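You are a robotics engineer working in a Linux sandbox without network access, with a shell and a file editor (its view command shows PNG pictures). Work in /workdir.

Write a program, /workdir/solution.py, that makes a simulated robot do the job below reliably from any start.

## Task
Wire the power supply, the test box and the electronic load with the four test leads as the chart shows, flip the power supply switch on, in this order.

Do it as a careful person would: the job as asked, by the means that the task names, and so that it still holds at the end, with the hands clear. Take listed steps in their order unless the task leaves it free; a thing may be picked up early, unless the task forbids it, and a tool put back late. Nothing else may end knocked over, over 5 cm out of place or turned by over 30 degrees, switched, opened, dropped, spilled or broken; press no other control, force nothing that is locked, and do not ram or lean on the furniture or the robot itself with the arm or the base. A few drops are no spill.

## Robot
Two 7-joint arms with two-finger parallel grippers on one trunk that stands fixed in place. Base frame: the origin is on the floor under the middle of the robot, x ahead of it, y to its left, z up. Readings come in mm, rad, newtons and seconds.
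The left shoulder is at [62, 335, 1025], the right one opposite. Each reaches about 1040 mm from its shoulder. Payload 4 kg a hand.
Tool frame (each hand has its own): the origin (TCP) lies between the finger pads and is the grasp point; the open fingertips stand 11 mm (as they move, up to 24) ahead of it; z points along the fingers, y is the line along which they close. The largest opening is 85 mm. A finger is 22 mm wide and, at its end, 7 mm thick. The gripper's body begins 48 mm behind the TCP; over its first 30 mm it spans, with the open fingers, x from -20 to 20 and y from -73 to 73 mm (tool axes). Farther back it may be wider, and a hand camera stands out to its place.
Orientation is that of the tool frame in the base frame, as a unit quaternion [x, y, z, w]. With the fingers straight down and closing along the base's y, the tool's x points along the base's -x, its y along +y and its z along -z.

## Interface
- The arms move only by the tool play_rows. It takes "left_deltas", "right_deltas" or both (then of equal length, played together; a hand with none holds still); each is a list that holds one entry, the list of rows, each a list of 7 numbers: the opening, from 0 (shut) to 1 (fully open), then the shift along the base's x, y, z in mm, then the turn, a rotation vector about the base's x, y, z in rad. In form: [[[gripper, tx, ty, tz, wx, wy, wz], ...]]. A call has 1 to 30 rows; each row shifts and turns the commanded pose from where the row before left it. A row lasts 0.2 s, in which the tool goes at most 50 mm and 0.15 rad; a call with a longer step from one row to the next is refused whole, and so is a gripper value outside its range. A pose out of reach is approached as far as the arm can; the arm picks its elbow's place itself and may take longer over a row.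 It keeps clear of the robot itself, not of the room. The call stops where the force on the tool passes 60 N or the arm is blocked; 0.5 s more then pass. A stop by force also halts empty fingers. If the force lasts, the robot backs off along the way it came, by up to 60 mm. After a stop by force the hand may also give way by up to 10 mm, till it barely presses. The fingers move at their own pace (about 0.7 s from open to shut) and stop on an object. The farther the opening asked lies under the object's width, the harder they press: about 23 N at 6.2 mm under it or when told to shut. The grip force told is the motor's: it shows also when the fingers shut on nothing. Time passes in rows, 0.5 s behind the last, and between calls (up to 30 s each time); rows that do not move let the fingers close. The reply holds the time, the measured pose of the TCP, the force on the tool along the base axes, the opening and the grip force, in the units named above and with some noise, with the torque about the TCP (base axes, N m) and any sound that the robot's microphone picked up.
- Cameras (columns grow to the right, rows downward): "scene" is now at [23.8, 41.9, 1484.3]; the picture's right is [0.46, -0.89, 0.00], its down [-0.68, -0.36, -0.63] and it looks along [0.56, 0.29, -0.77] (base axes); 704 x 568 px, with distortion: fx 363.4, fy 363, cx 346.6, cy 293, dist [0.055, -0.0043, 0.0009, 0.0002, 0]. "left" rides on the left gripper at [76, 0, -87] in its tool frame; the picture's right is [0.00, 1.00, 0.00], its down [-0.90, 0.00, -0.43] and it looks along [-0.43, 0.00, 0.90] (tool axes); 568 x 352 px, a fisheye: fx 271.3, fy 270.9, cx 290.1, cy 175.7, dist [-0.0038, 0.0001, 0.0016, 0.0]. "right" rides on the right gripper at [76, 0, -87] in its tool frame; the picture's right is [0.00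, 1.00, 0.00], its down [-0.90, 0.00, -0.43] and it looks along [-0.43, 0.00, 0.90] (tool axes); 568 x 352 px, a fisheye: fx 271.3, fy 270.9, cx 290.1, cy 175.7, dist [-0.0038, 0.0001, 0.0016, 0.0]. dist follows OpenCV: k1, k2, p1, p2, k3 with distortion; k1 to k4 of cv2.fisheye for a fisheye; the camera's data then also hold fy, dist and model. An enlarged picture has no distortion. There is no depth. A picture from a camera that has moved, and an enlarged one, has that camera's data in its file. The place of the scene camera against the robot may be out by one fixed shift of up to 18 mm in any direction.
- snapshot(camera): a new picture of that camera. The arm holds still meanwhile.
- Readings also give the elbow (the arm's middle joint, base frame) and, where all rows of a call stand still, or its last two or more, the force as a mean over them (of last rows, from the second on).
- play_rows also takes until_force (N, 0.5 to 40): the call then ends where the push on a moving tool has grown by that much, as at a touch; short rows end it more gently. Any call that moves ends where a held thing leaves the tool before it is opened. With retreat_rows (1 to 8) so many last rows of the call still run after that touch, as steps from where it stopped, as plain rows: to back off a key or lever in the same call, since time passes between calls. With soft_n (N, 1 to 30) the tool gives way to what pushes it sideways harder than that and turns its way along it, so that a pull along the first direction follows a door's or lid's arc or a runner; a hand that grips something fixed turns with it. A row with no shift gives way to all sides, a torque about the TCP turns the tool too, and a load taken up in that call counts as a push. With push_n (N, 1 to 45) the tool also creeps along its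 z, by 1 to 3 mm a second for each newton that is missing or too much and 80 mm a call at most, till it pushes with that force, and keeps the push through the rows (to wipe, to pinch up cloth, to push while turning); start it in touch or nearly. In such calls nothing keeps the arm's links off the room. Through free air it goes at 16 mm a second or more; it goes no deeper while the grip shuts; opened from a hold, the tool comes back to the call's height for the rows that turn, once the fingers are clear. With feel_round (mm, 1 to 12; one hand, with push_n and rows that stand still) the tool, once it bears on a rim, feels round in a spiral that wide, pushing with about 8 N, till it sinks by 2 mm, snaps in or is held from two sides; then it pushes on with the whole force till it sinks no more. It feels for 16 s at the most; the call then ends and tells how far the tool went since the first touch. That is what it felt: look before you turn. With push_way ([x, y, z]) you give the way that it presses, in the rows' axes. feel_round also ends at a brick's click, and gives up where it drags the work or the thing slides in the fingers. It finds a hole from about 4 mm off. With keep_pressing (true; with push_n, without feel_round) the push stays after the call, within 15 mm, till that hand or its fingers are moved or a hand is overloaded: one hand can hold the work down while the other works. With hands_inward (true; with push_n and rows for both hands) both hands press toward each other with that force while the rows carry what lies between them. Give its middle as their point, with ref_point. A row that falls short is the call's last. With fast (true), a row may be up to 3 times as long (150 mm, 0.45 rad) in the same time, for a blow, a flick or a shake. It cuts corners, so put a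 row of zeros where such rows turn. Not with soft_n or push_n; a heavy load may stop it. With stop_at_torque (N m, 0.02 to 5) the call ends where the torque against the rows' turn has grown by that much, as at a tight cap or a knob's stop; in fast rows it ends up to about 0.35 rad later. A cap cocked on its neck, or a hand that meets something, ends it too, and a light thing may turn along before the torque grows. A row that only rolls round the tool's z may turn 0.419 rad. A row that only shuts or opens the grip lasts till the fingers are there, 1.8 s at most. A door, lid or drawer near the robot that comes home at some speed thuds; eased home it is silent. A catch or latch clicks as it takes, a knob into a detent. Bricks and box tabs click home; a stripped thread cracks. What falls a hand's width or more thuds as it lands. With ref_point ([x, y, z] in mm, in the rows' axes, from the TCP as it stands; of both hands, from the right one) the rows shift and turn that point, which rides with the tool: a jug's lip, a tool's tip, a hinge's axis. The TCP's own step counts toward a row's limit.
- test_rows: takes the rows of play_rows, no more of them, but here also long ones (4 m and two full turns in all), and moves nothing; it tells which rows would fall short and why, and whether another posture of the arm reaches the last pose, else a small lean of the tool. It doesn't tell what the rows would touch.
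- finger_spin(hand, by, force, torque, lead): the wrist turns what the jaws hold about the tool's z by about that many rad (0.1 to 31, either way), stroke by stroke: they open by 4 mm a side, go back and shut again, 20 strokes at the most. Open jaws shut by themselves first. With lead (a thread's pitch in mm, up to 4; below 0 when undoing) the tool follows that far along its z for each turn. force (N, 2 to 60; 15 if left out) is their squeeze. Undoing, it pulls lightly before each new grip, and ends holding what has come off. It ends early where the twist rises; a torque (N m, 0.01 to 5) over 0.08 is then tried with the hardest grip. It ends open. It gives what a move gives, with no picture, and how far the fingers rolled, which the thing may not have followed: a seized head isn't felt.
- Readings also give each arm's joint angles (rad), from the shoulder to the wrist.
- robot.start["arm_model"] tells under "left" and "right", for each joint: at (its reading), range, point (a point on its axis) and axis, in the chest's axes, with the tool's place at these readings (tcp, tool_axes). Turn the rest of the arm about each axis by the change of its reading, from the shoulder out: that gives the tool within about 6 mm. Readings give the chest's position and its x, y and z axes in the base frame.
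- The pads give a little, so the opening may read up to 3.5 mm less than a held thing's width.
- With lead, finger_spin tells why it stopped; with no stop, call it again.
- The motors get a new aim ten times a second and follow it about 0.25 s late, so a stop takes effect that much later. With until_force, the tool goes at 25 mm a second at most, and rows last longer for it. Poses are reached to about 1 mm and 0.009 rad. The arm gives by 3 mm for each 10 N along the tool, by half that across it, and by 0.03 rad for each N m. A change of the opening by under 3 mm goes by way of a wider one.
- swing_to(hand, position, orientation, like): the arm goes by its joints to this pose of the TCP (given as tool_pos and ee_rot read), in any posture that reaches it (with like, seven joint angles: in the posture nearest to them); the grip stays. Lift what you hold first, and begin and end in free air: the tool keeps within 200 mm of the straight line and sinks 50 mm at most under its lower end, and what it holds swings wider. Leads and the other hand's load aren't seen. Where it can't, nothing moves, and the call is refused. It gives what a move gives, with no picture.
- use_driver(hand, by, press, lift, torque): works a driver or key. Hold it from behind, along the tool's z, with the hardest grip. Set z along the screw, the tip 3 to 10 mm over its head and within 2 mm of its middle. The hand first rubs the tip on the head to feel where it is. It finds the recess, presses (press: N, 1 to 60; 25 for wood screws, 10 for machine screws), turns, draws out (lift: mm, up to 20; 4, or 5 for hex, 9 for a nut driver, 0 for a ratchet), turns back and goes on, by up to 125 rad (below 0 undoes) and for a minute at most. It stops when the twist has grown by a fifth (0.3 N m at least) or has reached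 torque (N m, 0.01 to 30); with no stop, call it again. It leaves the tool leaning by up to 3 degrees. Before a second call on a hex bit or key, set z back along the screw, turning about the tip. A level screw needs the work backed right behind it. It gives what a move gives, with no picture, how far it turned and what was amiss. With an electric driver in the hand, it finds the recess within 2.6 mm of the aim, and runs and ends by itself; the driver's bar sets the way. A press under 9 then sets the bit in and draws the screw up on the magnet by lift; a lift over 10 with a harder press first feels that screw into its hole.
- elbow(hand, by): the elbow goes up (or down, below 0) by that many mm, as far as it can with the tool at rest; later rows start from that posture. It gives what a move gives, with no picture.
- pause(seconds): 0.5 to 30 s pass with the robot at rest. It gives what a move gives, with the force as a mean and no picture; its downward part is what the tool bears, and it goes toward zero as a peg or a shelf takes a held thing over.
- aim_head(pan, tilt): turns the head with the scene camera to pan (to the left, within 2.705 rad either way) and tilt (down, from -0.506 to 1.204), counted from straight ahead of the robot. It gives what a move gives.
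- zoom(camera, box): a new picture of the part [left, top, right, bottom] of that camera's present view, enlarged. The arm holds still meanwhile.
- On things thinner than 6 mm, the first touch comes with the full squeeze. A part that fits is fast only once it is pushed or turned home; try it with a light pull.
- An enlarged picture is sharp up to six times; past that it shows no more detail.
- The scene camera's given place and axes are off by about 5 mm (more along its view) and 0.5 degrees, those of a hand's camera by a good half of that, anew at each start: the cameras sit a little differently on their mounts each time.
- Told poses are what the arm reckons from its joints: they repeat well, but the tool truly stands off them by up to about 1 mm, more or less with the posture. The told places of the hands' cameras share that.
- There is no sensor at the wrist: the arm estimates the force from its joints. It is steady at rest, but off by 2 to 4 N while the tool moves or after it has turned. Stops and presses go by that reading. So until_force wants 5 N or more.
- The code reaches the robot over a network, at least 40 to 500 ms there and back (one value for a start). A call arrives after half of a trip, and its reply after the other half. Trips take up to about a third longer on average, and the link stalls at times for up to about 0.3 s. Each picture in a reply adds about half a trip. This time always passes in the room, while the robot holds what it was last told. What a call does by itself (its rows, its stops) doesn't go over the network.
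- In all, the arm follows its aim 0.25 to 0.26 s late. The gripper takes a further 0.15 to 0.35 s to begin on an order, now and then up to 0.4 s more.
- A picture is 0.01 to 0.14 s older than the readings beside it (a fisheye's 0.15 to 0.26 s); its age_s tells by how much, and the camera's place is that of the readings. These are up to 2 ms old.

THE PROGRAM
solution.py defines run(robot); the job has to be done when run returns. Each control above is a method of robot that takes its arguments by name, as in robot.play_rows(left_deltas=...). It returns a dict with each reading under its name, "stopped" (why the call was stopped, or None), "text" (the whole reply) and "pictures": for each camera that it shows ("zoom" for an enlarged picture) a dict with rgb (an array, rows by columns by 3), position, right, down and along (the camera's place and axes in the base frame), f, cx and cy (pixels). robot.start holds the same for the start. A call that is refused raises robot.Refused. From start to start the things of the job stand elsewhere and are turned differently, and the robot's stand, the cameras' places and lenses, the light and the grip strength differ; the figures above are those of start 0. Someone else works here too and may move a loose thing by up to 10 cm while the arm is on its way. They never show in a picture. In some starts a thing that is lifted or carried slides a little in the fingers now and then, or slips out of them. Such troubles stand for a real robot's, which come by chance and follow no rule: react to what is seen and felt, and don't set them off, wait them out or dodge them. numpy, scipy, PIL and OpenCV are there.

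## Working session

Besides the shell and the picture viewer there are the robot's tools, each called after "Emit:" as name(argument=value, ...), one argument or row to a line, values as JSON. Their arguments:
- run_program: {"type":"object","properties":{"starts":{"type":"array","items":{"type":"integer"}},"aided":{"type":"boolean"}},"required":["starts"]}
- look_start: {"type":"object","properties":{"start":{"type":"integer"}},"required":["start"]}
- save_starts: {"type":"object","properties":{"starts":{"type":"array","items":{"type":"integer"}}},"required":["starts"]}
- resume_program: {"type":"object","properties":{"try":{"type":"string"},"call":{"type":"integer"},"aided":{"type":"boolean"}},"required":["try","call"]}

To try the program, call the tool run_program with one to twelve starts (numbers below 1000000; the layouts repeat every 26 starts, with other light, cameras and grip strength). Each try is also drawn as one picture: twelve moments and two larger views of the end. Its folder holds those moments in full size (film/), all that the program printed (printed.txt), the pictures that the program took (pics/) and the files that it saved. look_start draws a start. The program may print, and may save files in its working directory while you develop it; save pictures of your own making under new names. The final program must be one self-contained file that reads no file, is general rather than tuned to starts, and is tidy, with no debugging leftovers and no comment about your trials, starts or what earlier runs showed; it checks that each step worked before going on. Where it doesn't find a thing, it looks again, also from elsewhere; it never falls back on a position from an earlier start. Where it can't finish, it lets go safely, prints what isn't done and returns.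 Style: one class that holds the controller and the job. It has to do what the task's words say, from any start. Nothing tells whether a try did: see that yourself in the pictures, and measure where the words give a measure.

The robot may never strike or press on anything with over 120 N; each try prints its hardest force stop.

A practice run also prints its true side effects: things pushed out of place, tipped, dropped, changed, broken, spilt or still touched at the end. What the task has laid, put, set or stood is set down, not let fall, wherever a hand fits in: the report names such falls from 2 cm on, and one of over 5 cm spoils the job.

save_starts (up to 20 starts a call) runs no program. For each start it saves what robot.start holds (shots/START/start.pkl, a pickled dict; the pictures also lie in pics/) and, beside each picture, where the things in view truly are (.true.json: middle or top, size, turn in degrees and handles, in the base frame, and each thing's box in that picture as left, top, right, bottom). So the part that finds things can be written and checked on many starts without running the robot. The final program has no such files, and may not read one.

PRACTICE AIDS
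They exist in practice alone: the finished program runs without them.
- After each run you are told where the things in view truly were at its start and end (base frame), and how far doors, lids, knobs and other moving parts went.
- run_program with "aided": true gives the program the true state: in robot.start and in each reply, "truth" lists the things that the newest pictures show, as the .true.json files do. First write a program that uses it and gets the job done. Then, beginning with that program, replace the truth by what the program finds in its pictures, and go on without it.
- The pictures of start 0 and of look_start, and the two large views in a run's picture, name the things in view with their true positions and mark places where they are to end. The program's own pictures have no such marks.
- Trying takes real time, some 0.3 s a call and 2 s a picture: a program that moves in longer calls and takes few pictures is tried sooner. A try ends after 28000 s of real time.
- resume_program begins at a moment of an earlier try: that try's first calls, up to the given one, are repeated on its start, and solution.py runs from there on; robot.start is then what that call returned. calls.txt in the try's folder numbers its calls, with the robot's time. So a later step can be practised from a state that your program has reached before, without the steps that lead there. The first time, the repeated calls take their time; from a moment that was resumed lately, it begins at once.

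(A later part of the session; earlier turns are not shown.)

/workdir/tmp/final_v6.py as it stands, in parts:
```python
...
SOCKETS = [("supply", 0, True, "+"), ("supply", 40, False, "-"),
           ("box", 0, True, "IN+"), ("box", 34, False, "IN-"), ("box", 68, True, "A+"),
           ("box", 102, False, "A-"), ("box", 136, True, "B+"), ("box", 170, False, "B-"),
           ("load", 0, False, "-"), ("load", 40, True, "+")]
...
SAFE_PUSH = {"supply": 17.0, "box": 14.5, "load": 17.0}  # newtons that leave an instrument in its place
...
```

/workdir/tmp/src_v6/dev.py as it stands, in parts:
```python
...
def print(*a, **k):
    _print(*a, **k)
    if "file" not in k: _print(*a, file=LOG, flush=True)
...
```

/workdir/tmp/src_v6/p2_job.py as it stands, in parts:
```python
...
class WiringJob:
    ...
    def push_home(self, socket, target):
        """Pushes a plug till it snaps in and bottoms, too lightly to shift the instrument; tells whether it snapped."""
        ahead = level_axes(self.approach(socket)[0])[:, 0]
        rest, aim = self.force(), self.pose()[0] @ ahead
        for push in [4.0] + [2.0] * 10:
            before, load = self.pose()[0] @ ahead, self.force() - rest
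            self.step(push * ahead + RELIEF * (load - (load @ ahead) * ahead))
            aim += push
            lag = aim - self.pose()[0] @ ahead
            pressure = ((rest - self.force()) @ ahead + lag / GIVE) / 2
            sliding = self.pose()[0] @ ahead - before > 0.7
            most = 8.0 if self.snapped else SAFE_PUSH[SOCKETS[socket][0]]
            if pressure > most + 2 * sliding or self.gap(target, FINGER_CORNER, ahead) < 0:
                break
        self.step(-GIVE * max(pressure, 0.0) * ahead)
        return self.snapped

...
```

```bash
cd /workdir && python3 - <<'E'
p='src/p2_job.py'
s=open(p).read()
a="most = 8.0 if self.snapped else SAFE_PUSH[SOCKETS[socket][0]]"
assert s.count(a)==1
open(p,'w').write(s.replace(a,"most = 8.0 if self.snapped and not sliding else SAFE_PUSH[SOCKETS[socket][0]]"))
print([26*k+l for k,l in zip(range(6001,7000,41),(0,1,2,7,8,10,12,14,15,18,22,23))])
print([26*k+l for k,l in zip(range(8003,9000,37),(24,25,0,1,2,7,8,10,12,14,15,18))])
E
./build.sh dev; diff <(cat src/p*.py) tmp/final_v6.py; sed -n 1,175p src/dev.py
```

```text
[156026, 157093, 158160, 159231, 160298, 161366, 162434, 163502, 164569, 165638, 166708, 167775]
[208102, 209065, 210002, 210965, 211928, 212895, 213858, 214822, 215786, 216750, 217713, 218678]
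1406 solution.py
1092c1092
<             most = 8.0 if self.snapped and not sliding else SAFE_PUSH[SOCKETS[socket][0]]
---
>             most = 8.0 if self.snapped else SAFE_PUSH[SOCKETS[socket][0]]


# ---- practice only ----
import pickle, time, traceback
np.set_printoptions(precision=1, suppress=True, linewidth=200)
MODE = "full"
RESUME = []
LOG = open("log.txt", "w"); JOINTS = open("joints.txt", "w")
def log(*a):
    print(*a, file=LOG, flush=True)
class Proxy:
    def __init__(s, robot):
        s.r = robot; s.start = robot.start; s.Refused = robot.Refused; s.n = 0; s.truth = robot.start.get("truth", []); s.t = 0; s.all = {}; s.hist = [(0, s.truth)]
    def __getattr__(s, name):
        def call(**k):
            rep = getattr(s.r, name)(**k); s.n += 1
            if rep.get("truth") is not None and name in ("zoom", "snapshot"):
                s.truth = rep["truth"]; s.hist.append((s.n, s.truth))
                for t in s.truth:
                    o = s.all.get(t["name"])
                    if o and "screw" not in t["name"] and "plug" not in t["name"] and "lead" not in t["name"] and np.linalg.norm(np.subtract(o["centre"], t["centre"])) > 1.5: log("   !!MOVED #%d" % s.n, t["name"], o["centre"], t["centre"])
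                    s.all[t["name"]] = t
            s.t = rep.get("time", s.t)
            extra = [l for l in rep["text"].splitlines() if l.startswith("heard")]
            why = str(rep.get("stopped")).replace("the force on the tool changed by as much as was asked", "touch").split("; the commanded")[0]
            if rep.get("stopped") or extra: log("   #%d" % s.n, why if rep.get("stopped") else "", *extra)
            if "left_joint angles" in rep: print(s.n, *[np.array(rep[h + k]).round(2).tolist() for h in SIDE for k in ("_joint angles", "_tool_pos")], file=JOINTS, flush=True)
            if name == "play_rows":
                for l in rep["text"].splitlines():
                    if "short" in l: log("   #%d SHORT" % s.n, l[:260], np.array(rep["left_joint angles"]), np.array(rep["right_joint angles"]))
            return rep
        return call
def true_plugs(P, colour=None):
    out = []
    for t in P.truth:
        if t["name"].endswith(" plug") and (colour is None or t["name"].startswith(colour)):
            a = np.radians(t["yaw"] + 90); out.append((np.array(t["centre"]) + 11 * np.array([np.cos(a), np.sin(a), 0]), a, t))
    return out
_calibrate, _sight, _spix = calibrate, sight_sockets, socket_pixel
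def calibrate(s, p, h, d):
    r = _calibrate(s, p, h, d); log("calib n", len(s), "z %.1f" % r[0]["box"].origin[2], "mount", r[1][:3], np.degrees(r[1][3:]).round(2), "misfit %.2f" % r[2]); return r
def sight_sockets(v, p):
    r = _sight(v, p); log("  sighted", list(r)); return r
_plan = plan_moves
def plan_moves(*a):
    r = _plan(*a); log("      plan", [s for p, s in r]); return r
class Dev(WiringJob):
    def tag(s): return "[#%d t%.0f %s]" % (s.robot.n, s.robot.t, s.hand[0])
    def show_panels(s):
        for n, name, first, deep in (("supply", "power supply", 14, 70), ("box", "test box", 85, 75), ("load", "electronic load", 26, 70)):
            t = s.robot.all.get(name); p = s.panels[n]; e = ""
            if t:
                a = np.radians(t["yaw"] + 90); o = np.array([*t["centre"][:2], 782]) + level_axes(a) @ [-deep, first, 0]
                e = ("err", (p.origin - o) @ level_axes(a), round(np.degrees(wrap(p.yaw - a)), 1))
            log("   ", n, p.origin, round(np.degrees(p.yaw), 1), *e)
    def find_bench(s):
        super().find_bench(); log(s.tag(), "bench", s.wiring); s.show_panels()
    def find_box(s):
        super().find_box(); log(s.tag(), "box"); s.show_panels()
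    def free_wrist(s):
        j = np.array(s.now[s.hand + "_joint angles"]); super().free_wrist()
        if j[5] > 0: log(s.tag(), "FLIPPED", j, np.array(s.now[s.hand + "_joint angles"]))
    def survey(s, i):
        super().survey(i); log(s.tag(), "survey", i); s.show_panels()
    def see_plugs(s, centre, yaw, half, colours):
        r = super().see_plugs(centre, yaw, half, colours)
        pickle.dump(dict(centre=centre, yaw=yaw, half=half, colours=colours, mount=s.mounts[s.hand], panels=s.panels, seated=set(s.seated), truth=s.robot.truth, hand=s.hand), open("see_%03d.pkl" % s.robot.n, "wb"))
        log(s.tag(), "see", centre, half)
        for p in r:
            T = true_plugs(s.robot, p.colour); e = ""
            if T:
                f, a, t = min(T, key=lambda x: np.linalg.norm(x[0] - p.front)); e = ("err", (p.front - f) @ level_axes(a), round(np.degrees(wrap(p.yaw - a))), "tilt", t["tilt"])
            log("     ", p.colour, "%.2f" % p.score, p.front[:2], round(np.degrees(p.yaw)), {c: round(x) for c, x in p.clutter.items() if x > 0.5}, "AWK" * p.awkward, "" if p.free else "HEMMED", p.under or "", *e)
        return r
    def pick_up(s, plug, *a, **k):
        s.picks += 1
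        if s.picks > 20: raise RuntimeError("enough")
        log(s.tag(), "PICK", plug.colour, plug.front[:2]); return super().pick_up(plug, *a, **k)
    def grip(s, o):
        super().grip(o); log(s.tag(), "grip", o, "->", s.width(), s.now[s.hand + "_grasp_force"], s.pose()[0], s.force())
    def see_held_plug(s):
        v, h = super().see_held_plug(); s.held = h; pos, ax = s.pose(); f = pos + ax @ h.front; e = ""
        pickle.dump(dict(mount=s.mounts[s.hand], pos=pos, axes=ax, panels=s.panels, truth=s.robot.truth, socket=s.cur), open("held_%03d.pkl" % s.robot.n, "wb"))
        T = true_plugs(s.robot)
        if T:
            tf, a, t = min(T, key=lambda x: np.linalg.norm(x[0] - f)); e = ("err", (f - tf) @ level_axes(a), "tilt", t["tilt"])
        w = tool_axes(0, TILT) @ h.way
        log(s.tag(), "held slip", tool_axes(0, TILT) @ h.front - HOLD, "yaw,pitch", np.degrees(w[1:]), "q %.2f" % h.quality, *e)
        return v, h
    cur = None; picks = 0
    def plug_in(s, socket):
        global socket_pixel
        def sp(v, m, y, sh):
            r = _spix(v, m, y, sh); log("      socket", None if r is None else (on_plane(v, r, m, level_axes(y)[:, 0]) - m) @ level_axes(y)); return r
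        s.cur = socket; log(s.tag(), "PLUG_IN", socket); socket_pixel = sp
        try: super().plug_in(socket)
        finally: socket_pixel = _spix
    def push_home(s, socket, target):
        ahead = level_axes(s.approach(socket)[0])[:, 0]; held = getattr(s, "held", WELL_HELD); s.ax = level_axes(s.approach(socket)[0]); s.f0 = s.force()
        s.watch = (target, held, ahead); s.seq = ["%.1f/%.0f" % (s.gap(target, held.front, ahead), -s.force() @ ahead)]; r = None; s.side = []
        try:
            r = super().push_home(socket, target)
            return r
        finally: s.watch = None; log(s.tag(), "push", r, *s.seq); log("      side R%.1f" % RELIEF, *s.side)
    def draw_out(s, plug, *a):
        log(s.tag(), "DRAW", plug.colour, plug.front[:2]); return super().draw_out(plug, *a)
    def free_place(s, plug, spot, yaw, least):
        r = super().free_place(plug, spot, yaw, least); log("      grip at %.0f" % np.linalg.norm(spot - plug.front), "yaw %.0f" % np.degrees(wrap(yaw - s.heading)), "shift", r[0] @ level_axes(s.heading), "turn %.0f" % np.degrees(r[1])); return r
    def pull_out(s, socket, gap):
        log(s.tag(), "PULL_OUT", socket); super().pull_out(socket, gap); log(s.tag(), "pulled", s.width(), s.force())
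    def track(s, view, socket, share):
        o = socket_point(s.panels, socket); r = super().track(view, socket, share); log("      track", share, None if r is None else socket_point(s.panels, socket) - o); return r
    def see_socket(s, socket):
        global plug_in_socket
        keep = plug_in_socket
        def f(v, p, y):
            r = keep(v, p, y); e = ""
            pickle.dump(dict(mount=s.mounts[s.hand], point=p, yaw=y, truth=s.robot.truth, socket=socket), open("sock_%03d.pkl" % s.robot.n, "wb"))
            T = true_plugs(s.robot)
            if T:
                tf, a, t = min(T, key=lambda x: np.linalg.norm(x[0] - p)); e = ("true", (p - tf) @ level_axes(y), t["tilt"])
            log(s.tag(), "SOCKET", socket, "gap %.1f q %.2f" % r, *e); return r
        plug_in_socket = f
        try: return super().see_socket(socket)
        finally: plug_in_socket = keep
    watch = None
    def step(s, *a, **k):
        r = super().step(*a, **k)
        if s.watch:
            target, held, ahead = s.watch; s.seq.append("%.1f/%.0f%s" % (s.gap(target, held.front, ahead), -s.force() @ ahead, "*" * s.snapped)); s.side.append("%.0f,%.0f" % tuple(((s.force() - s.f0) @ s.ax)[1:]))
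        elif "until_force" in k and not r: log("      guarded", s.pose()[0], s.force())
        return r
    def wire(s, instrument):
        try: return s.wire2(instrument)
        except Failed: raise
        except Exception: traceback.print_exc(file=LOG); raise
    def wire2(s, instrument):
        if MODE == "switch":
            s.take_over(instrument); s.survey(instrument); return True
        log(s.tag(), "WIRE", instrument); return super().wire(instrument)
    def switch_on(s):
        log(s.tag(), "SWITCH")
        try: super().switch_on()
        finally: log(s.tag(), "switch", s.robot.all.get("power supply switch", {}).get("now"))
_print = print
def print(*a, **k):
    _print(*a, **k)
    if "file" not in k: _print(*a, file=LOG, flush=True)
def resumed(robot):
    import glob
    best = None
    for name in RESUME:
        r, n = name.split(":"); r = "/workdir/runs/" + r.replace("_", "_start")
        t = [l.split() for l in open(r + "/calls.txt") if l.split()[0] == n][0]
        d = pickle.load(open(r + "/see_%03d.pkl" % int(n), "rb"))
        miss = min(np.linalg.norm(np.array(robot.start[h + "_tool_pos"])[:2] - d["centre"][:2]) for h in SIDE)
        tt = [float(x) for x in t[1:] if x.replace(".", "").isdigit()][0]
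        if best is None or abs(tt - robot.start["time"]) < best[0]: best = (abs(tt - robot.start["time"]), d, int(n))
    d = best[1]; P = Proxy(robot); st = dict(robot.start)
    st["pictures"] = {c: robot.snapshot(camera=c)["pictures"][c] for c in ("scene", "left", "right")}
    if "arm_model" not in st: st["arm_model"] = pickle.load(open("/workdir/shots/0/start.pkl", "rb"))["arm_model"]
    P.start = st; P.n = best[2] + 3; job = Dev(P); job.hand = d.get("hand", "left"); job.panels = job.surveys[job.hand] = d["panels"]; job.mounts[job.hand] = d["mount"]
    job.seated = set(d["seated"]); job.heading = d["panels"]["box"].yaw
    job.wiring = {'red': [0, 2], 'black': [1, 3], 'yellow': [6, 9], 'blue': [7, 8]}; job.surveyed = {(h, i) for h in SIDE for i in HOUSINGS}
    return P, job, "supply" if set(d["colours"]) & {"red", "black"} else "load"
def run(robot):
    t = time.time()
    if RESUME: P, job, side = resumed(robot)
    else: P = Proxy(robot); job = Dev(P)
    try:
        if RESUME: job.wire(side); job.park()
        else: job.run()
    except Exception: traceback.print_exc(file=LOG); LOG.flush(); print("CRASH", traceback.format_exc()[-150:])
    finally: pickle.dump(P.hist, open("hist.pkl", "wb"))
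    print("end", job.tag(), sorted(job.seated), "real %.0f" % (time.time() - t))
```

Emit:
run_program(
  starts=[156026,157093,158160,159231,160298,161366,162434,163502,164569,165638,166708,167775],
  aided=false,
)

```text
start 156026: the program ran to its end; ended at 497 s after 366 calls; force stops 0; side effects: none; picture: runs/029_start156026/film.png
truly, at the start (base frame, mm): black test lead middle [412.0, 473.0, 743.0]; black plug middle [423.0, 579.0, 746.0], turned -23.0 degrees; black plug middle [482.0, 560.0, 746.0], turned -23.0 degrees; red test lead middle [452.0, 348.0, 744.0]; red plug middle [496.0, 449.0, 746.0], turned -35.0 degrees; red plug middle [542.0, 407.0, 746.0], turned -42.0 degrees; blue test lead middle [475.0, 292.0, 744.0]; blue plug middle [557.0, 359.0, 747.0], turned -68.0 degrees; blue plug middle [586.0, 302.0, 746.0], turned -69.0 degrees; yellow test lead middle [686.0, 175.0, 743.0]; yellow plug middle [710.0, 284.0, 746.0], turned -28.0 degrees; yellow plug middle [762.0, 249.0, 746.0], turned -28.0 degrees; power supply switch middle [473.0, 649.0, 782.0], turned to -12.0 degrees (shut -12.0, open 12.0); new tip middle [269.0, 629.0, 783.0], turned -45.0 degrees; burnt tip middle [325.0, 686.0, 783.0], turned -45.0 degrees; power supply middle [559.0, 664.0, 792.0], turned -46.0 degrees
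truly, at the end (base frame, mm): black test lead middle [479.0, 480.0, 763.0]; black plug middle [518.0, 589.0, 782.0], turned -46.0 degrees; black plug middle [596.0, 491.0, 782.0], turned -45.0 degrees; red test lead middle [478.0, 487.0, 764.0]; red plug middle [491.0, 618.0, 782.0], turned -46.0 degrees; red plug middle [572.0, 515.0, 782.0], turned -45.0 degrees; blue test lead middle [652.0, 295.0, 763.0]; blue plug middle [692.0, 395.0, 782.0], turned -46.0 degrees; blue plug middle [754.0, 337.0, 782.0], turned -47.0 degrees; yellow test lead middle [659.0, 294.0, 763.0]; yellow plug middle [668.0, 419.0, 782.0], turned -45.0 degrees; yellow plug middle [782.0, 308.0, 782.0], turned -47.0 degrees; power supply switch middle [474.0, 649.0, 782.0], turned to 11.9 degrees (shut -12.0, open 12.0); new tip middle [269.0, 629.0, 783.0], turned -45.0 degrees; burnt tip middle [325.0, 686.0, 783.0], turned -45.0 degrees; sleeve nut middle [170.0, 665.0, 747.0], turned -45.0 degrees
truly, parts that move: power supply switch turns from -12 (shut) to 12 (open) degrees: -12 at the start, -12 to 12 on the way, 11.9 at the end
end [#364 t496 l] [0, 1, 2, 3, 6, 7, 8, 9] real 973

start 157093: the program ran to its end; ended at 470 s after 343 calls; force stops 0; side effects: none; picture: runs/029_start157093/film.png
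truly, at the start (base frame, mm): black test lead middle [472.0, 241.0, 743.0]; black plug middle [576.0, 216.0, 746.0], turned -121.0 degrees; black plug middle [549.0, 160.0, 746.0], turned -121.0 degrees; red test lead middle [432.0, 65.0, 743.0]; red plug middle [540.0, 94.0, 746.0], turned -90.0 degrees; red plug middle [532.0, 32.0, 746.0], turned -90.0 degrees; blue test lead middle [352.0, -49.0, 742.0]; blue plug middle [454.0, -17.0, 746.0], turned -90.0 degrees; blue plug middle [459.0, -79.0, 746.0], turned -90.0 degrees; yellow test lead middle [388.0, -159.0, 743.0]; yellow plug middle [496.0, -190.0, 746.0], turned -122.0 degrees; yellow plug middle [458.0, -239.0, 746.0], turned -122.0 degrees; power supply switch middle [644.0, 227.0, 782.0], turned to -12.0 degrees (shut -12.0, open 12.0); new tip middle [485.0, 355.0, 783.0], turned -90.0 degrees; burnt tip middle [565.0, 355.0, 783.0], turned -90.0 degrees; test box middle [705.0, -25.0, 801.0], turned -90.0 degrees
truly, at the end (base frame, mm): black test lead middle [527.0, 106.0, 765.0]; black plug middle [631.0, 153.0, 782.0], turned -93.0 degrees; black plug middle [619.0, 26.0, 782.0], turned -90.0 degrees; red test lead middle [528.0, 121.0, 763.0]; red plug middle [633.0, 193.0, 782.0], turned -93.0 degrees; red plug middle [619.0, 60.0, 782.0], turned -90.0 degrees; blue test lead middle [527.0, -162.0, 763.0]; blue plug middle [619.0, -110.0, 782.0], turned -90.0 degrees; blue plug middle [636.0, -203.0, 782.0], turned -91.0 degrees; yellow test lead middle [532.0, -166.0, 765.0]; yellow plug middle [619.0, -76.0, 782.0], turned -90.0 degrees; yellow plug middle [635.0, -243.0, 782.0], turned -90.0 degrees; power supply switch middle [644.0, 226.0, 782.0], turned to 12.0 degrees (shut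 -12.0, open 12.0); new tip middle [485.0, 355.0, 783.0], turned -90.0 degrees; sleeve nut middle [440.0, 450.0, 747.0], turned -90.0 degrees; tip sleeve middle [440.0, 520.0, 760.0], turned -90.0 degrees
truly, parts that move: power supply switch turns from -12 (shut) to 12 (open) degrees: -12 at the start, -12 to 12 on the way, 12 at the end
end [#343 t470 l] [0, 1, 2, 3, 6, 7, 8, 9] real 856

start 158160: the program ran to its end; ended at 604 s after 375 calls; force stops 0; side effects: none; picture: runs/029_start158160/film.png
truly, at the start (base frame, mm): black test lead middle [509.0, 135.0, 743.0]; black plug middle [611.0, 164.0, 746.0], turned -92.0 degrees; black plug middle [616.0, 101.0, 746.0], turned -92.0 degrees; red test lead middle [518.0, 19.0, 743.0]; red plug middle [631.0, 18.0, 746.0], turned -106.0 degrees; red plug middle [606.0, -39.0, 746.0], turned -106.0 degrees; blue test lead middle [511.0, -91.0, 743.0]; blue plug middle [615.0, -118.0, 746.0], turned -121.0 degrees; blue plug middle [586.0, -173.0, 746.0], turned -121.0 degrees; yellow test lead middle [475.0, -281.0, 743.0]; yellow plug middle [582.0, -248.0, 746.0], turned -89.0 degrees; yellow plug middle [577.0, -310.0, 746.0], turned -89.0 degrees; power supply switch middle [698.0, 174.0, 782.0], turned to -12.0 degrees (shut -12.0, open 12.0); new tip middle [535.0, 305.0, 783.0], turned -90.0 degrees; burnt tip middle [615.0, 305.0, 783.0], turned -90.0 degrees; tip stand middle [575.0, 305.0, 751.0], turned 0.0 degrees
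truly, at the end (base frame, mm): black test lead middle [582.0, 51.0, 763.0]; black plug middle [694.0, 99.0, 782.0], turned -87.0 degrees; black plug middle [666.0, -21.0, 782.0], turned -90.0 degrees; red test lead middle [581.0, 68.0, 762.0]; red plug middle [691.0, 139.0, 782.0], turned -86.0 degrees; red plug middle [667.0, 13.0, 782.0], turned -90.0 degrees; blue test lead middle [576.0, -205.0, 762.0]; blue plug middle [666.0, -157.0, 782.0], turned -90.0 degrees; blue plug middle [686.0, -251.0, 782.0], turned -89.0 degrees; yellow test lead middle [582.0, -216.0, 764.0]; yellow plug middle [666.0, -123.0, 782.0], turned -90.0 degrees; yellow plug middle [687.0, -291.0, 782.0], turned -89.0 degrees; power supply switch middle [699.0, 173.0, 782.0], turned to 12.0 degrees (shut -12.0, open 12.0); tip sleeve middle [490.0, 470.0, 760.0], turned -90.0 degrees; sleeve nut middle [490.0, 400.0, 747.0], turned -90.0 degrees; new tip middle [535.0, 305.0, 783.0], turned -90.0 degrees
truly, parts that move: power supply switch turns from -12 (shut) to 12 (open) degrees: -12 at the start, -12 to 12 on the way, 12 at the end
Looking again: the blue plug does not lie free where it was seen.
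end [#375 t604 l] [0, 1, 2, 3, 6, 7, 8, 9] real 1011

start 159231: the program ran to its end; ended at 604 s after 374 calls; force stops 0; side effects: none; picture: runs/029_start159231/film.png
truly, at the start (base frame, mm): black test lead middle [412.0, 267.0, 743.0]; black plug middle [516.0, 286.0, 746.0], turned -97.0 degrees; black plug middle [515.0, 223.0, 746.0], turned -97.0 degrees; red test lead middle [422.0, 131.0, 743.0]; red plug middle [527.0, 171.0, 746.0], turned -85.0 degrees; red plug middle [525.0, 108.0, 746.0], turned -85.0 degrees; blue test lead middle [474.0, 28.0, 743.0]; blue plug middle [581.0, 35.0, 746.0], turned -104.0 degrees; blue plug middle [570.0, -26.0, 746.0], turned -104.0 degrees; yellow test lead middle [454.0, -170.0, 743.0]; yellow plug middle [523.0, -82.0, 746.0], turned -54.0 degrees; yellow plug middle [554.0, -136.0, 746.0], turned -54.0 degrees; power supply switch middle [648.0, 325.0, 782.0], turned to -12.0 degrees (shut -12.0, open 12.0); burnt tip middle [565.0, 455.0, 783.0], turned -90.0 degrees; new tip middle [485.0, 455.0, 783.0], turned -90.0 degrees; electronic load middle [700.0, -122.0, 792.0], turned -90.0 degrees
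truly, at the end (base frame, mm): black test lead middle [533.0, 205.0, 763.0]; black plug middle [641.0, 250.0, 782.0], turned -88.0 degrees; black plug middle [619.0, 126.0, 782.0], turned -90.0 degrees; red test lead middle [531.0, 221.0, 763.0]; red plug middle [640.0, 290.0, 782.0], turned -88.0 degrees; red plug middle [619.0, 160.0, 782.0], turned -90.0 degrees; blue test lead middle [518.0, -53.0, 762.0]; blue plug middle [619.0, -10.0, 782.0], turned -90.0 degrees; blue plug middle [619.0, -96.0, 782.0], turned -90.0 degrees; yellow test lead middle [523.0, -55.0, 766.0]; yellow plug middle [619.0, 24.0, 782.0], turned -90.0 degrees; yellow plug middle [619.0, -136.0, 782.0], turned -90.0 degrees; power supply switch middle [648.0, 324.0, 782.0], turned to 12.0 degrees (shut -12.0, open 12.0); new tip middle [485.0, 455.0, 783.0], turned -90.0 degrees; screw terminal middle [490.0, -475.0, 757.0], turned 90.0 degrees; burnt tip middle [565.0, 455.0, 783.0], turned -90.0 degrees
truly, parts that move: power supply switch turns from -12 (shut) to 12 (open) degrees: -12 at the start, -12 to 12 on the way, 12 at the end
end [#374 t604 l] [0, 1, 2, 3, 6, 7, 8, 9] real 1003

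start 160298: the program ran to its end; ended at 559 s after 344 calls; force stops 0; side effects: none; picture: runs/029_start160298/film.png
truly, at the start (base frame, mm): black test lead middle [541.0, 106.0, 743.0]; black plug middle [624.0, 171.0, 746.0], turned -69.0 degrees; black plug middle [652.0, 115.0, 746.0], turned -69.0 degrees; red test lead middle [503.0, -4.0, 743.0]; red plug middle [590.0, 67.0, 746.0], turned -66.0 degrees; red plug middle [607.0, 7.0, 746.0], turned -66.0 degrees; blue test lead middle [462.0, -89.0, 743.0]; blue plug middle [565.0, -59.0, 746.0], turned -91.0 degrees; blue plug middle [567.0, -121.0, 746.0], turned -91.0 degrees; yellow test lead middle [505.0, -304.0, 743.0]; yellow plug middle [569.0, -212.0, 746.0], turned -51.0 degrees; yellow plug middle [604.0, -264.0, 746.0], turned -51.0 degrees; power supply switch middle [711.0, 225.0, 782.0], turned to -12.0 degrees (shut -12.0, open 12.0); new tip middle [535.0, 355.0, 783.0], turned -90.0 degrees; burnt tip middle [615.0, 355.0, 783.0], turned -90.0 degrees; tip stand middle [575.0, 355.0, 751.0], turned 0.0 degrees
truly, at the end (base frame, mm): black test lead middle [588.0, 108.0, 763.0]; black plug middle [697.0, 151.0, 782.0], turned -94.0 degrees; black plug middle [669.0, 26.0, 782.0], turned -90.0 degrees; red test lead middle [587.0, 127.0, 763.0]; red plug middle [700.0, 191.0, 782.0], turned -94.0 degrees; red plug middle [669.0, 60.0, 782.0], turned -90.0 degrees; blue test lead middle [577.0, -151.0, 762.0]; blue plug middle [669.0, -110.0, 782.0], turned -90.0 degrees; blue plug middle [687.0, -190.0, 782.0], turned -93.0 degrees; yellow test lead middle [579.0, -156.0, 765.0]; yellow plug middle [669.0, -76.0, 782.0], turned -90.0 degrees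; yellow plug middle [684.0, -230.0, 782.0], turned -93.0 degrees; power supply switch middle [711.0, 224.0, 782.0], turned to 12.0 degrees (shut -12.0, open 12.0); new tip middle [535.0, 355.0, 783.0], turned -90.0 degrees; sleeve nut middle [490.0, 450.0, 747.0], turned -90.0 degrees; tip sleeve middle [490.0, 520.0, 760.0], turned -90.0 degrees
truly, parts that move: power supply switch turns from -12 (shut) to 12 (open) degrees: -12 at the start, -12 to 12 on the way, 12 at the end
end [#344 t559 l] [0, 1, 2, 3, 6, 7, 8, 9] real 955

start 161366: the program ran to its end; ended at 536 s after 346 calls; force stops 0; side effects: none; picture: runs/029_start161366/film.png
truly, at the start (base frame, mm): black test lead middle [549.0, 72.0, 743.0]; black plug middle [638.0, 129.0, 746.0], turned -74.0 degrees; black plug middle [661.0, 71.0, 746.0], turned -75.0 degrees; red test lead middle [522.0, -41.0, 743.0]; red plug middle [628.0, -4.0, 746.0], turned -86.0 degrees; red plug middle [624.0, -66.0, 746.0], turned -86.0 degrees; blue test lead middle [533.0, -209.0, 743.0]; blue plug middle [637.0, -184.0, 746.0], turned -94.0 degrees; blue plug middle [637.0, -247.0, 746.0], turned -94.0 degrees; yellow test lead middle [547.0, -322.0, 743.0]; yellow plug middle [654.0, -292.0, 746.0], turned -90.0 degrees; yellow plug middle [648.0, -354.0, 746.0], turned -90.0 degrees; power supply switch middle [728.0, 121.0, 782.0], turned to -12.0 degrees (shut -12.0, open 12.0); new tip middle [585.0, 255.0, 783.0], turned -90.0 degrees; burnt tip middle [665.0, 255.0, 783.0], turned -90.0 degrees; tip stand middle [625.0, 255.0, 751.0], turned 0.0 degrees
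truly, at the end (base frame, mm): black test lead middle [619.0, -13.0, 765.0]; black plug middle [719.0, 46.0, 782.0], turned -90.0 degrees; black plug middle [719.0, -74.0, 782.0], turned -90.0 degrees; red test lead middle [620.0, 20.0, 762.0]; red plug middle [719.0, 86.0, 782.0], turned -90.0 degrees; red plug middle [719.0, -40.0, 782.0], turned -90.0 degrees; blue test lead middle [625.0, -253.0, 762.0]; blue plug middle [719.0, -210.0, 782.0], turned -90.0 degrees; blue plug middle [733.0, -296.0, 782.0], turned -90.0 degrees; yellow test lead middle [629.0, -262.0, 766.0]; yellow plug middle [719.0, -176.0, 782.0], turned -90.0 degrees; yellow plug middle [733.0, -336.0, 782.0], turned -90.0 degrees; power supply switch middle [728.0, 120.0, 782.0], turned to 11.9 degrees (shut -12.0, open 12.0); tip sleeve middle [540.0, 420.0, 760.0], turned -90.0 degrees; sleeve nut middle [540.0, 350.0, 747.0], turned -90.0 degrees; new tip middle [585.0, 255.0, 783.0], turned -90.0 degrees
truly, parts that move: power supply switch turns from -12 (shut) to 12 (open) degrees: -12 at the start, -12 to 12 on the way, 11.9 at the end
end [#346 t536 l] [0, 1, 2, 3, 6, 7, 8, 9] real 908

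start 162434: the program ran to its end; ended at 568 s after 365 calls; force stops 0; side effects: none; picture: runs/029_start162434/film.png
truly, at the start (base frame, mm): black test lead middle [457.0, 146.0, 743.0]; black plug middle [562.0, 155.0, 746.0], turned -102.0 degrees; black plug middle [555.0, 93.0, 746.0], turned -102.0 degrees; red test lead middle [521.0, 56.0, 743.0]; red plug middle [631.0, 78.0, 746.0], turned -94.0 degrees; red plug middle [619.0, 17.0, 746.0], turned -94.0 degrees; blue test lead middle [471.0, -46.0, 743.0]; blue plug middle [578.0, -53.0, 746.0], turned -111.0 degrees; blue plug middle [559.0, -113.0, 746.0], turned -111.0 degrees; yellow test lead middle [499.0, -229.0, 743.0]; yellow plug middle [600.0, -182.0, 746.0], turned -81.0 degrees; yellow plug middle [604.0, -245.0, 746.0], turned -81.0 degrees; power supply switch middle [675.0, 219.0, 782.0], turned to -12.0 degrees (shut -12.0, open 12.0); new tip middle [535.0, 355.0, 783.0], turned -90.0 degrees; burnt tip middle [615.0, 355.0, 783.0], turned -90.0 degrees; tip stand middle [575.0, 355.0, 751.0], turned 0.0 degrees
truly, at the end (base frame, mm): black test lead middle [569.0, 96.0, 763.0]; black plug middle [667.0, 145.0, 782.0], turned -90.0 degrees; black plug middle [669.0, 26.0, 782.0], turned -90.0 degrees; red test lead middle [569.0, 111.0, 765.0]; red plug middle [667.0, 185.0, 782.0], turned -89.0 degrees; red plug middle [669.0, 60.0, 782.0], turned -90.0 degrees; blue test lead middle [568.0, -149.0, 762.0]; blue plug middle [669.0, -110.0, 782.0], turned -90.0 degrees; blue plug middle [669.0, -196.0, 782.0], turned -90.0 degrees; yellow test lead middle [572.0, -159.0, 766.0]; yellow plug middle [669.0, -76.0, 782.0], turned -90.0 degrees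; yellow plug middle [669.0, -236.0, 782.0], turned -90.0 degrees; power supply switch middle [675.0, 218.0, 782.0], turned to 12.0 degrees (shut -12.0, open 12.0); new tip middle [535.0, 355.0, 783.0], turned -90.0 degrees; sleeve nut middle [490.0, 450.0, 747.0], turned -90.0 degrees; tip sleeve middle [490.0, 520.0, 760.0], turned -90.0 degrees
truly, parts that move: power supply switch turns from -12 (shut) to 12 (open) degrees: -12 at the start, -12 to 12 on the way, 12 at the end
end [#365 t568 l] [0, 1, 2, 3, 6, 7, 8, 9] real 974

start 163502: the program ran to its end; ended at 486 s after 363 calls; force stops 0; side effects: none; picture: runs/029_start163502/film.png
truly, at the start (base frame, mm): black test lead middle [519.0, 147.0, 743.0]; black plug middle [614.0, 195.0, 746.0], turned -80.0 degrees; black plug middle [630.0, 135.0, 746.0], turned -80.0 degrees; red test lead middle [493.0, 64.0, 743.0]; red plug middle [602.0, 94.0, 746.0], turned -90.0 degrees; red plug middle [593.0, 32.0, 746.0], turned -90.0 degrees; blue test lead middle [462.0, -87.0, 743.0]; blue plug middle [564.0, -53.0, 746.0], turned -89.0 degrees; blue plug middle [569.0, -115.0, 746.0], turned -89.0 degrees; yellow test lead middle [455.0, -246.0, 743.0]; yellow plug middle [557.0, -199.0, 746.0], turned -81.0 degrees; yellow plug middle [561.0, -261.0, 746.0], turned -81.0 degrees; power supply switch middle [692.0, 217.0, 782.0], turned to -12.0 degrees (shut -12.0, open 12.0); new tip middle [535.0, 355.0, 783.0], turned -90.0 degrees; burnt tip middle [615.0, 355.0, 783.0], turned -90.0 degrees; tip stand middle [575.0, 355.0, 751.0], turned 0.0 degrees
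truly, at the end (base frame, mm): black test lead middle [580.0, 99.0, 765.0]; black plug middle [687.0, 142.0, 782.0], turned -87.0 degrees; black plug middle [669.0, 26.0, 782.0], turned -90.0 degrees; red test lead middle [578.0, 112.0, 763.0]; red plug middle [685.0, 182.0, 782.0], turned -87.0 degrees; red plug middle [669.0, 60.0, 782.0], turned -90.0 degrees; blue test lead middle [568.0, -154.0, 762.0]; blue plug middle [669.0, -110.0, 782.0], turned -90.0 degrees; blue plug middle [669.0, -196.0, 782.0], turned -90.0 degrees; yellow test lead middle [573.0, -157.0, 766.0]; yellow plug middle [669.0, -76.0, 782.0], turned -90.0 degrees; yellow plug middle [669.0, -236.0, 782.0], turned -90.0 degrees; power supply switch middle [692.0, 216.0, 782.0], turned to 12.0 degrees (shut -12.0, open 12.0); new tip middle [535.0, 355.0, 783.0], turned -90.0 degrees; sleeve nut middle [490.0, 450.0, 747.0], turned -90.0 degrees; tip sleeve middle [490.0, 520.0, 760.0], turned -90.0 degrees
truly, parts that move: power supply switch turns from -12 (shut) to 12 (open) degrees: -12 at the start, -12 to 12 on the way, 12 at the end
end [#363 t486 l] [0, 1, 2, 3, 6, 7, 8, 9] real 860

start 164569: the program ran to its end; ended at 544 s after 387 calls; force stops 0; side effects: none; picture: runs/029_start164569/film.png
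truly, at the start (base frame, mm): black test lead middle [471.0, 156.0, 743.0]; black plug middle [576.0, 170.0, 746.0], turned -100.0 degrees; black plug middle [571.0, 108.0, 746.0], turned -100.0 degrees; red test lead middle [451.0, 58.0, 743.0]; red plug middle [563.0, 44.0, 746.0], turned -113.0 degrees; red plug middle [531.0, -10.0, 746.0], turned -113.0 degrees; blue test lead middle [402.0, -157.0, 743.0]; blue plug middle [486.0, -91.0, 746.0], turned -69.0 degrees; blue plug middle [512.0, -147.0, 746.0], turned -69.0 degrees; yellow test lead middle [463.0, -253.0, 743.0]; yellow plug middle [562.0, -200.0, 746.0], turned -77.0 degrees; yellow plug middle [569.0, -261.0, 746.0], turned -77.0 degrees; power supply switch middle [628.0, 171.0, 782.0], turned to -12.0 degrees (shut -12.0, open 12.0); new tip middle [485.0, 305.0, 783.0], turned -90.0 degrees; burnt tip middle [565.0, 305.0, 783.0], turned -90.0 degrees; tip stand middle [525.0, 305.0, 751.0], turned 0.0 degrees
truly, at the end (base frame, mm): black test lead middle [523.0, 41.0, 762.0]; black plug middle [619.0, 96.0, 782.0], turned -90.0 degrees; black plug middle [625.0, -26.0, 782.0], turned -89.0 degrees; red test lead middle [525.0, 59.0, 763.0]; red plug middle [619.0, 136.0, 782.0], turned -90.0 degrees; red plug middle [624.0, 7.0, 782.0], turned -88.0 degrees; blue test lead middle [523.0, -201.0, 763.0]; blue plug middle [628.0, -162.0, 782.0], turned -89.0 degrees; blue plug middle [619.0, -246.0, 782.0], turned -90.0 degrees; yellow test lead middle [527.0, -208.0, 762.0]; yellow plug middle [628.0, -129.0, 782.0], turned -88.0 degrees; yellow plug middle [619.0, -286.0, 782.0], turned -90.0 degrees; power supply switch middle [628.0, 170.0, 782.0], turned to 12.0 degrees (shut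 -12.0, open 12.0); tip sleeve middle [440.0, 470.0, 760.0], turned -90.0 degrees; sleeve nut middle [440.0, 400.0, 747.0], turned -90.0 degrees; new tip middle [485.0, 305.0, 783.0], turned -90.0 degrees
truly, parts that move: power supply switch turns from -12 (shut) to 12 (open) degrees: -12 at the start, -12 to 12 on the way, 12 at the end
end [#387 t544 l] [0, 1, 2, 3, 6, 7, 8, 9] real 919

start 165638: the program ran to its end; ended at 563 s after 355 calls; force stops 0; side effects: none; picture: runs/029_start165638/film.png
truly, at the start (base frame, mm): black test lead middle [460.0, 187.0, 743.0]; black plug middle [550.0, 244.0, 746.0], turned -75.0 degrees; black plug middle [572.0, 185.0, 746.0], turned -75.0 degrees; red test lead middle [458.0, 94.0, 743.0]; red plug middle [568.0, 119.0, 746.0], turned -93.0 degrees; red plug middle [557.0, 57.0, 746.0], turned -93.0 degrees; blue test lead middle [442.0, 18.0, 743.0]; blue plug middle [548.0, 11.0, 746.0], turned -111.0 degrees; blue plug middle [530.0, -48.0, 746.0], turned -111.0 degrees; yellow test lead middle [391.0, -130.0, 743.0]; yellow plug middle [501.0, -150.0, 746.0], turned -116.0 degrees; yellow plug middle [469.0, -203.0, 746.0], turned -116.0 degrees; power supply switch middle [627.0, 273.0, 782.0], turned to -12.0 degrees (shut -12.0, open 12.0); new tip middle [485.0, 405.0, 783.0], turned -90.0 degrees; burnt tip middle [565.0, 405.0, 783.0], turned -90.0 degrees; tip stand middle [525.0, 405.0, 751.0], turned 0.0 degrees
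truly, at the end (base frame, mm): black test lead middle [524.0, 149.0, 763.0]; black plug middle [626.0, 198.0, 782.0], turned -84.0 degrees; black plug middle [619.0, 76.0, 782.0], turned -90.0 degrees; red test lead middle [522.0, 162.0, 764.0]; red plug middle [622.0, 238.0, 782.0], turned -83.0 degrees; red plug middle [619.0, 110.0, 782.0], turned -90.0 degrees; blue test lead middle [518.0, -103.0, 764.0]; blue plug middle [619.0, -60.0, 782.0], turned -90.0 degrees; blue plug middle [619.0, -146.0, 782.0], turned -90.0 degrees; yellow test lead middle [523.0, -107.0, 762.0]; yellow plug middle [619.0, -26.0, 782.0], turned -90.0 degrees; yellow plug middle [619.0, -186.0, 782.0], turned -90.0 degrees; power supply switch middle [627.0, 272.0, 782.0], turned to 12.0 degrees (shut -12.0, open 12.0); new tip middle [485.0, 405.0, 783.0], turned -90.0 degrees; sleeve nut middle [440.0, 500.0, 747.0], turned -90.0 degrees; screw terminal middle [490.0, -525.0, 757.0], turned 90.0 degrees
truly, parts that move: power supply switch turns from -12 (shut) to 12 (open) degrees: -12 at the start, -12 to 12 on the way, 12 at the end
end [#355 t563 l] [0, 1, 2, 3, 6, 7, 8, 9] real 955

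start 166708: the program ran to its end; ended at 519 s after 345 calls; force stops 0; side effects: none; picture: runs/029_start166708/film.png
truly, at the start (base frame, mm): black test lead middle [537.0, 209.0, 743.0]; black plug middle [641.0, 186.0, 746.0], turned -120.0 degrees; black plug middle [616.0, 129.0, 746.0], turned -120.0 degrees; red test lead middle [516.0, 8.0, 749.0]; red plug middle [619.0, 45.0, 746.0], turned -84.0 degrees; red plug middle [618.0, -18.0, 746.0], turned -84.0 degrees; blue test lead middle [434.0, -3.0, 743.0]; blue plug middle [538.0, -26.0, 746.0], turned -120.0 degrees; blue plug middle [510.0, -82.0, 746.0], turned -120.0 degrees; yellow test lead middle [474.0, -194.0, 743.0]; yellow plug middle [574.0, -142.0, 746.0], turned -79.0 degrees; yellow plug middle [580.0, -204.0, 746.0], turned -79.0 degrees; power supply switch middle [698.0, 219.0, 782.0], turned to -12.0 degrees (shut -12.0, open 12.0); new tip middle [535.0, 355.0, 783.0], turned -90.0 degrees; burnt tip middle [615.0, 355.0, 783.0], turned -90.0 degrees; tip stand middle [575.0, 355.0, 751.0], turned 0.0 degrees
truly, at the end (base frame, mm): black test lead middle [595.0, 85.0, 764.0]; black plug middle [694.0, 144.0, 782.0], turned -86.0 degrees; black plug middle [695.0, 22.0, 782.0], turned -88.0 degrees; red test lead middle [595.0, 101.0, 768.0]; red plug middle [691.0, 184.0, 782.0], turned -86.0 degrees; red plug middle [693.0, 56.0, 782.0], turned -87.0 degrees; blue test lead middle [585.0, -145.0, 762.0]; blue plug middle [700.0, -114.0, 782.0], turned -88.0 degrees; blue plug middle [669.0, -196.0, 782.0], turned -90.0 degrees; yellow test lead middle [588.0, -154.0, 764.0]; yellow plug middle [699.0, -80.0, 782.0], turned -88.0 degrees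; yellow plug middle [669.0, -236.0, 782.0], turned -90.0 degrees; power supply switch middle [698.0, 218.0, 782.0], turned to 12.0 degrees (shut -12.0, open 12.0); sleeve nut middle [490.0, 450.0, 747.0], turned -90.0 degrees; new tip middle [535.0, 355.0, 783.0], turned -90.0 degrees; tip sleeve middle [490.0, 520.0, 760.0], turned -90.0 degrees
truly, parts that move: power supply switch turns from -12 (shut) to 12 (open) degrees: -12 at the start, -12 to 12 on the way, 12 at the end
end [#345 t519 l] [0, 1, 2, 3, 6, 7, 8, 9] real 896

start 167775: the program ran to its end; ended at 985 s after 741 calls; force stops 0; side effects: none; picture: runs/029_start167775/film.png
truly, at the start (base frame, mm): black test lead middle [454.0, 120.0, 743.0]; black plug middle [559.0, 109.0, 746.0], turned -113.0 degrees; black plug middle [540.0, 49.0, 746.0], turned -113.0 degrees; red test lead middle [444.0, -61.0, 743.0]; red plug middle [549.0, -19.0, 746.0], turned -84.0 degrees; red plug middle [548.0, -82.0, 746.0], turned -84.0 degrees; blue test lead middle [442.0, -180.0, 743.0]; blue plug middle [546.0, -157.0, 746.0], turned -95.0 degrees; blue plug middle [545.0, -219.0, 746.0], turned -95.0 degrees; yellow test lead middle [380.0, -352.0, 743.0]; yellow plug middle [468.0, -284.0, 746.0], turned -68.0 degrees; yellow plug middle [486.0, -344.0, 746.0], turned -68.0 degrees; power supply switch middle [628.0, 121.0, 782.0], turned to -12.0 degrees (shut -12.0, open 12.0); burnt tip middle [565.0, 255.0, 783.0], turned -90.0 degrees; new tip middle [485.0, 255.0, 783.0], turned -90.0 degrees; electronic load middle [700.0, -322.0, 792.0], turned -90.0 degrees
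truly, at the end (base frame, mm): black test lead middle [505.0, -64.0, 758.0]; black plug middle [561.0, 18.0, 747.0], turned -61.0 degrees; black plug middle [627.0, -57.0, 782.0], turned -94.0 degrees; red test lead middle [516.0, -8.0, 764.0]; red plug middle [583.0, 76.0, 782.0], turned -85.0 degrees; red plug middle [629.0, -23.0, 782.0], turned -94.0 degrees; blue test lead middle [442.0, -180.0, 743.0]; blue plug middle [546.0, -157.0, 746.0], turned -95.0 degrees; blue plug middle [545.0, -219.0, 746.0], turned -95.0 degrees; yellow test lead middle [380.0, -352.0, 743.0]; yellow plug middle [468.0, -284.0, 746.0], turned -68.0 degrees; yellow plug middle [486.0, -344.0, 746.0], turned -68.0 degrees; power supply switch middle [591.0, 111.0, 782.0], turned to -12.0 degrees (shut -12.0, open 12.0); tip sleeve middle [440.0, 420.0, 760.0], turned -90.0 degrees; sleeve nut middle [440.0, 350.0, 747.0], turned -90.0 degrees; new tip middle [485.0, 255.0, 783.0], turned -90.0 degrees
truly, parts that move: power supply switch turns from -12 (shut) to 12 (open) degrees: -12 at the start, -12 to -12 on the way, -12 at the end
Looking again: the black plug does not lie free where it was seen.
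Trying again: the left hand cannot get to [568.  51. 802.].
Trying again: the cable of the red plug cannot be reached.
Trying again: the cable of the red plug cannot be reached.
Trying again: the left hand cannot get to [568.  51. 802.].
Trying again: the left hand cannot get to [568.  51. 802.].
Trying again: the left hand cannot get to [568.  51. 802.].
Not done: the left hand cannot get to [568.  51. 802.]. The supply is not switched on. Sockets without their plug: supply +, supply -, box IN+, box IN-, box B+, box B-, load -, load +.
end [#741 t985 l] [] real 1852
```

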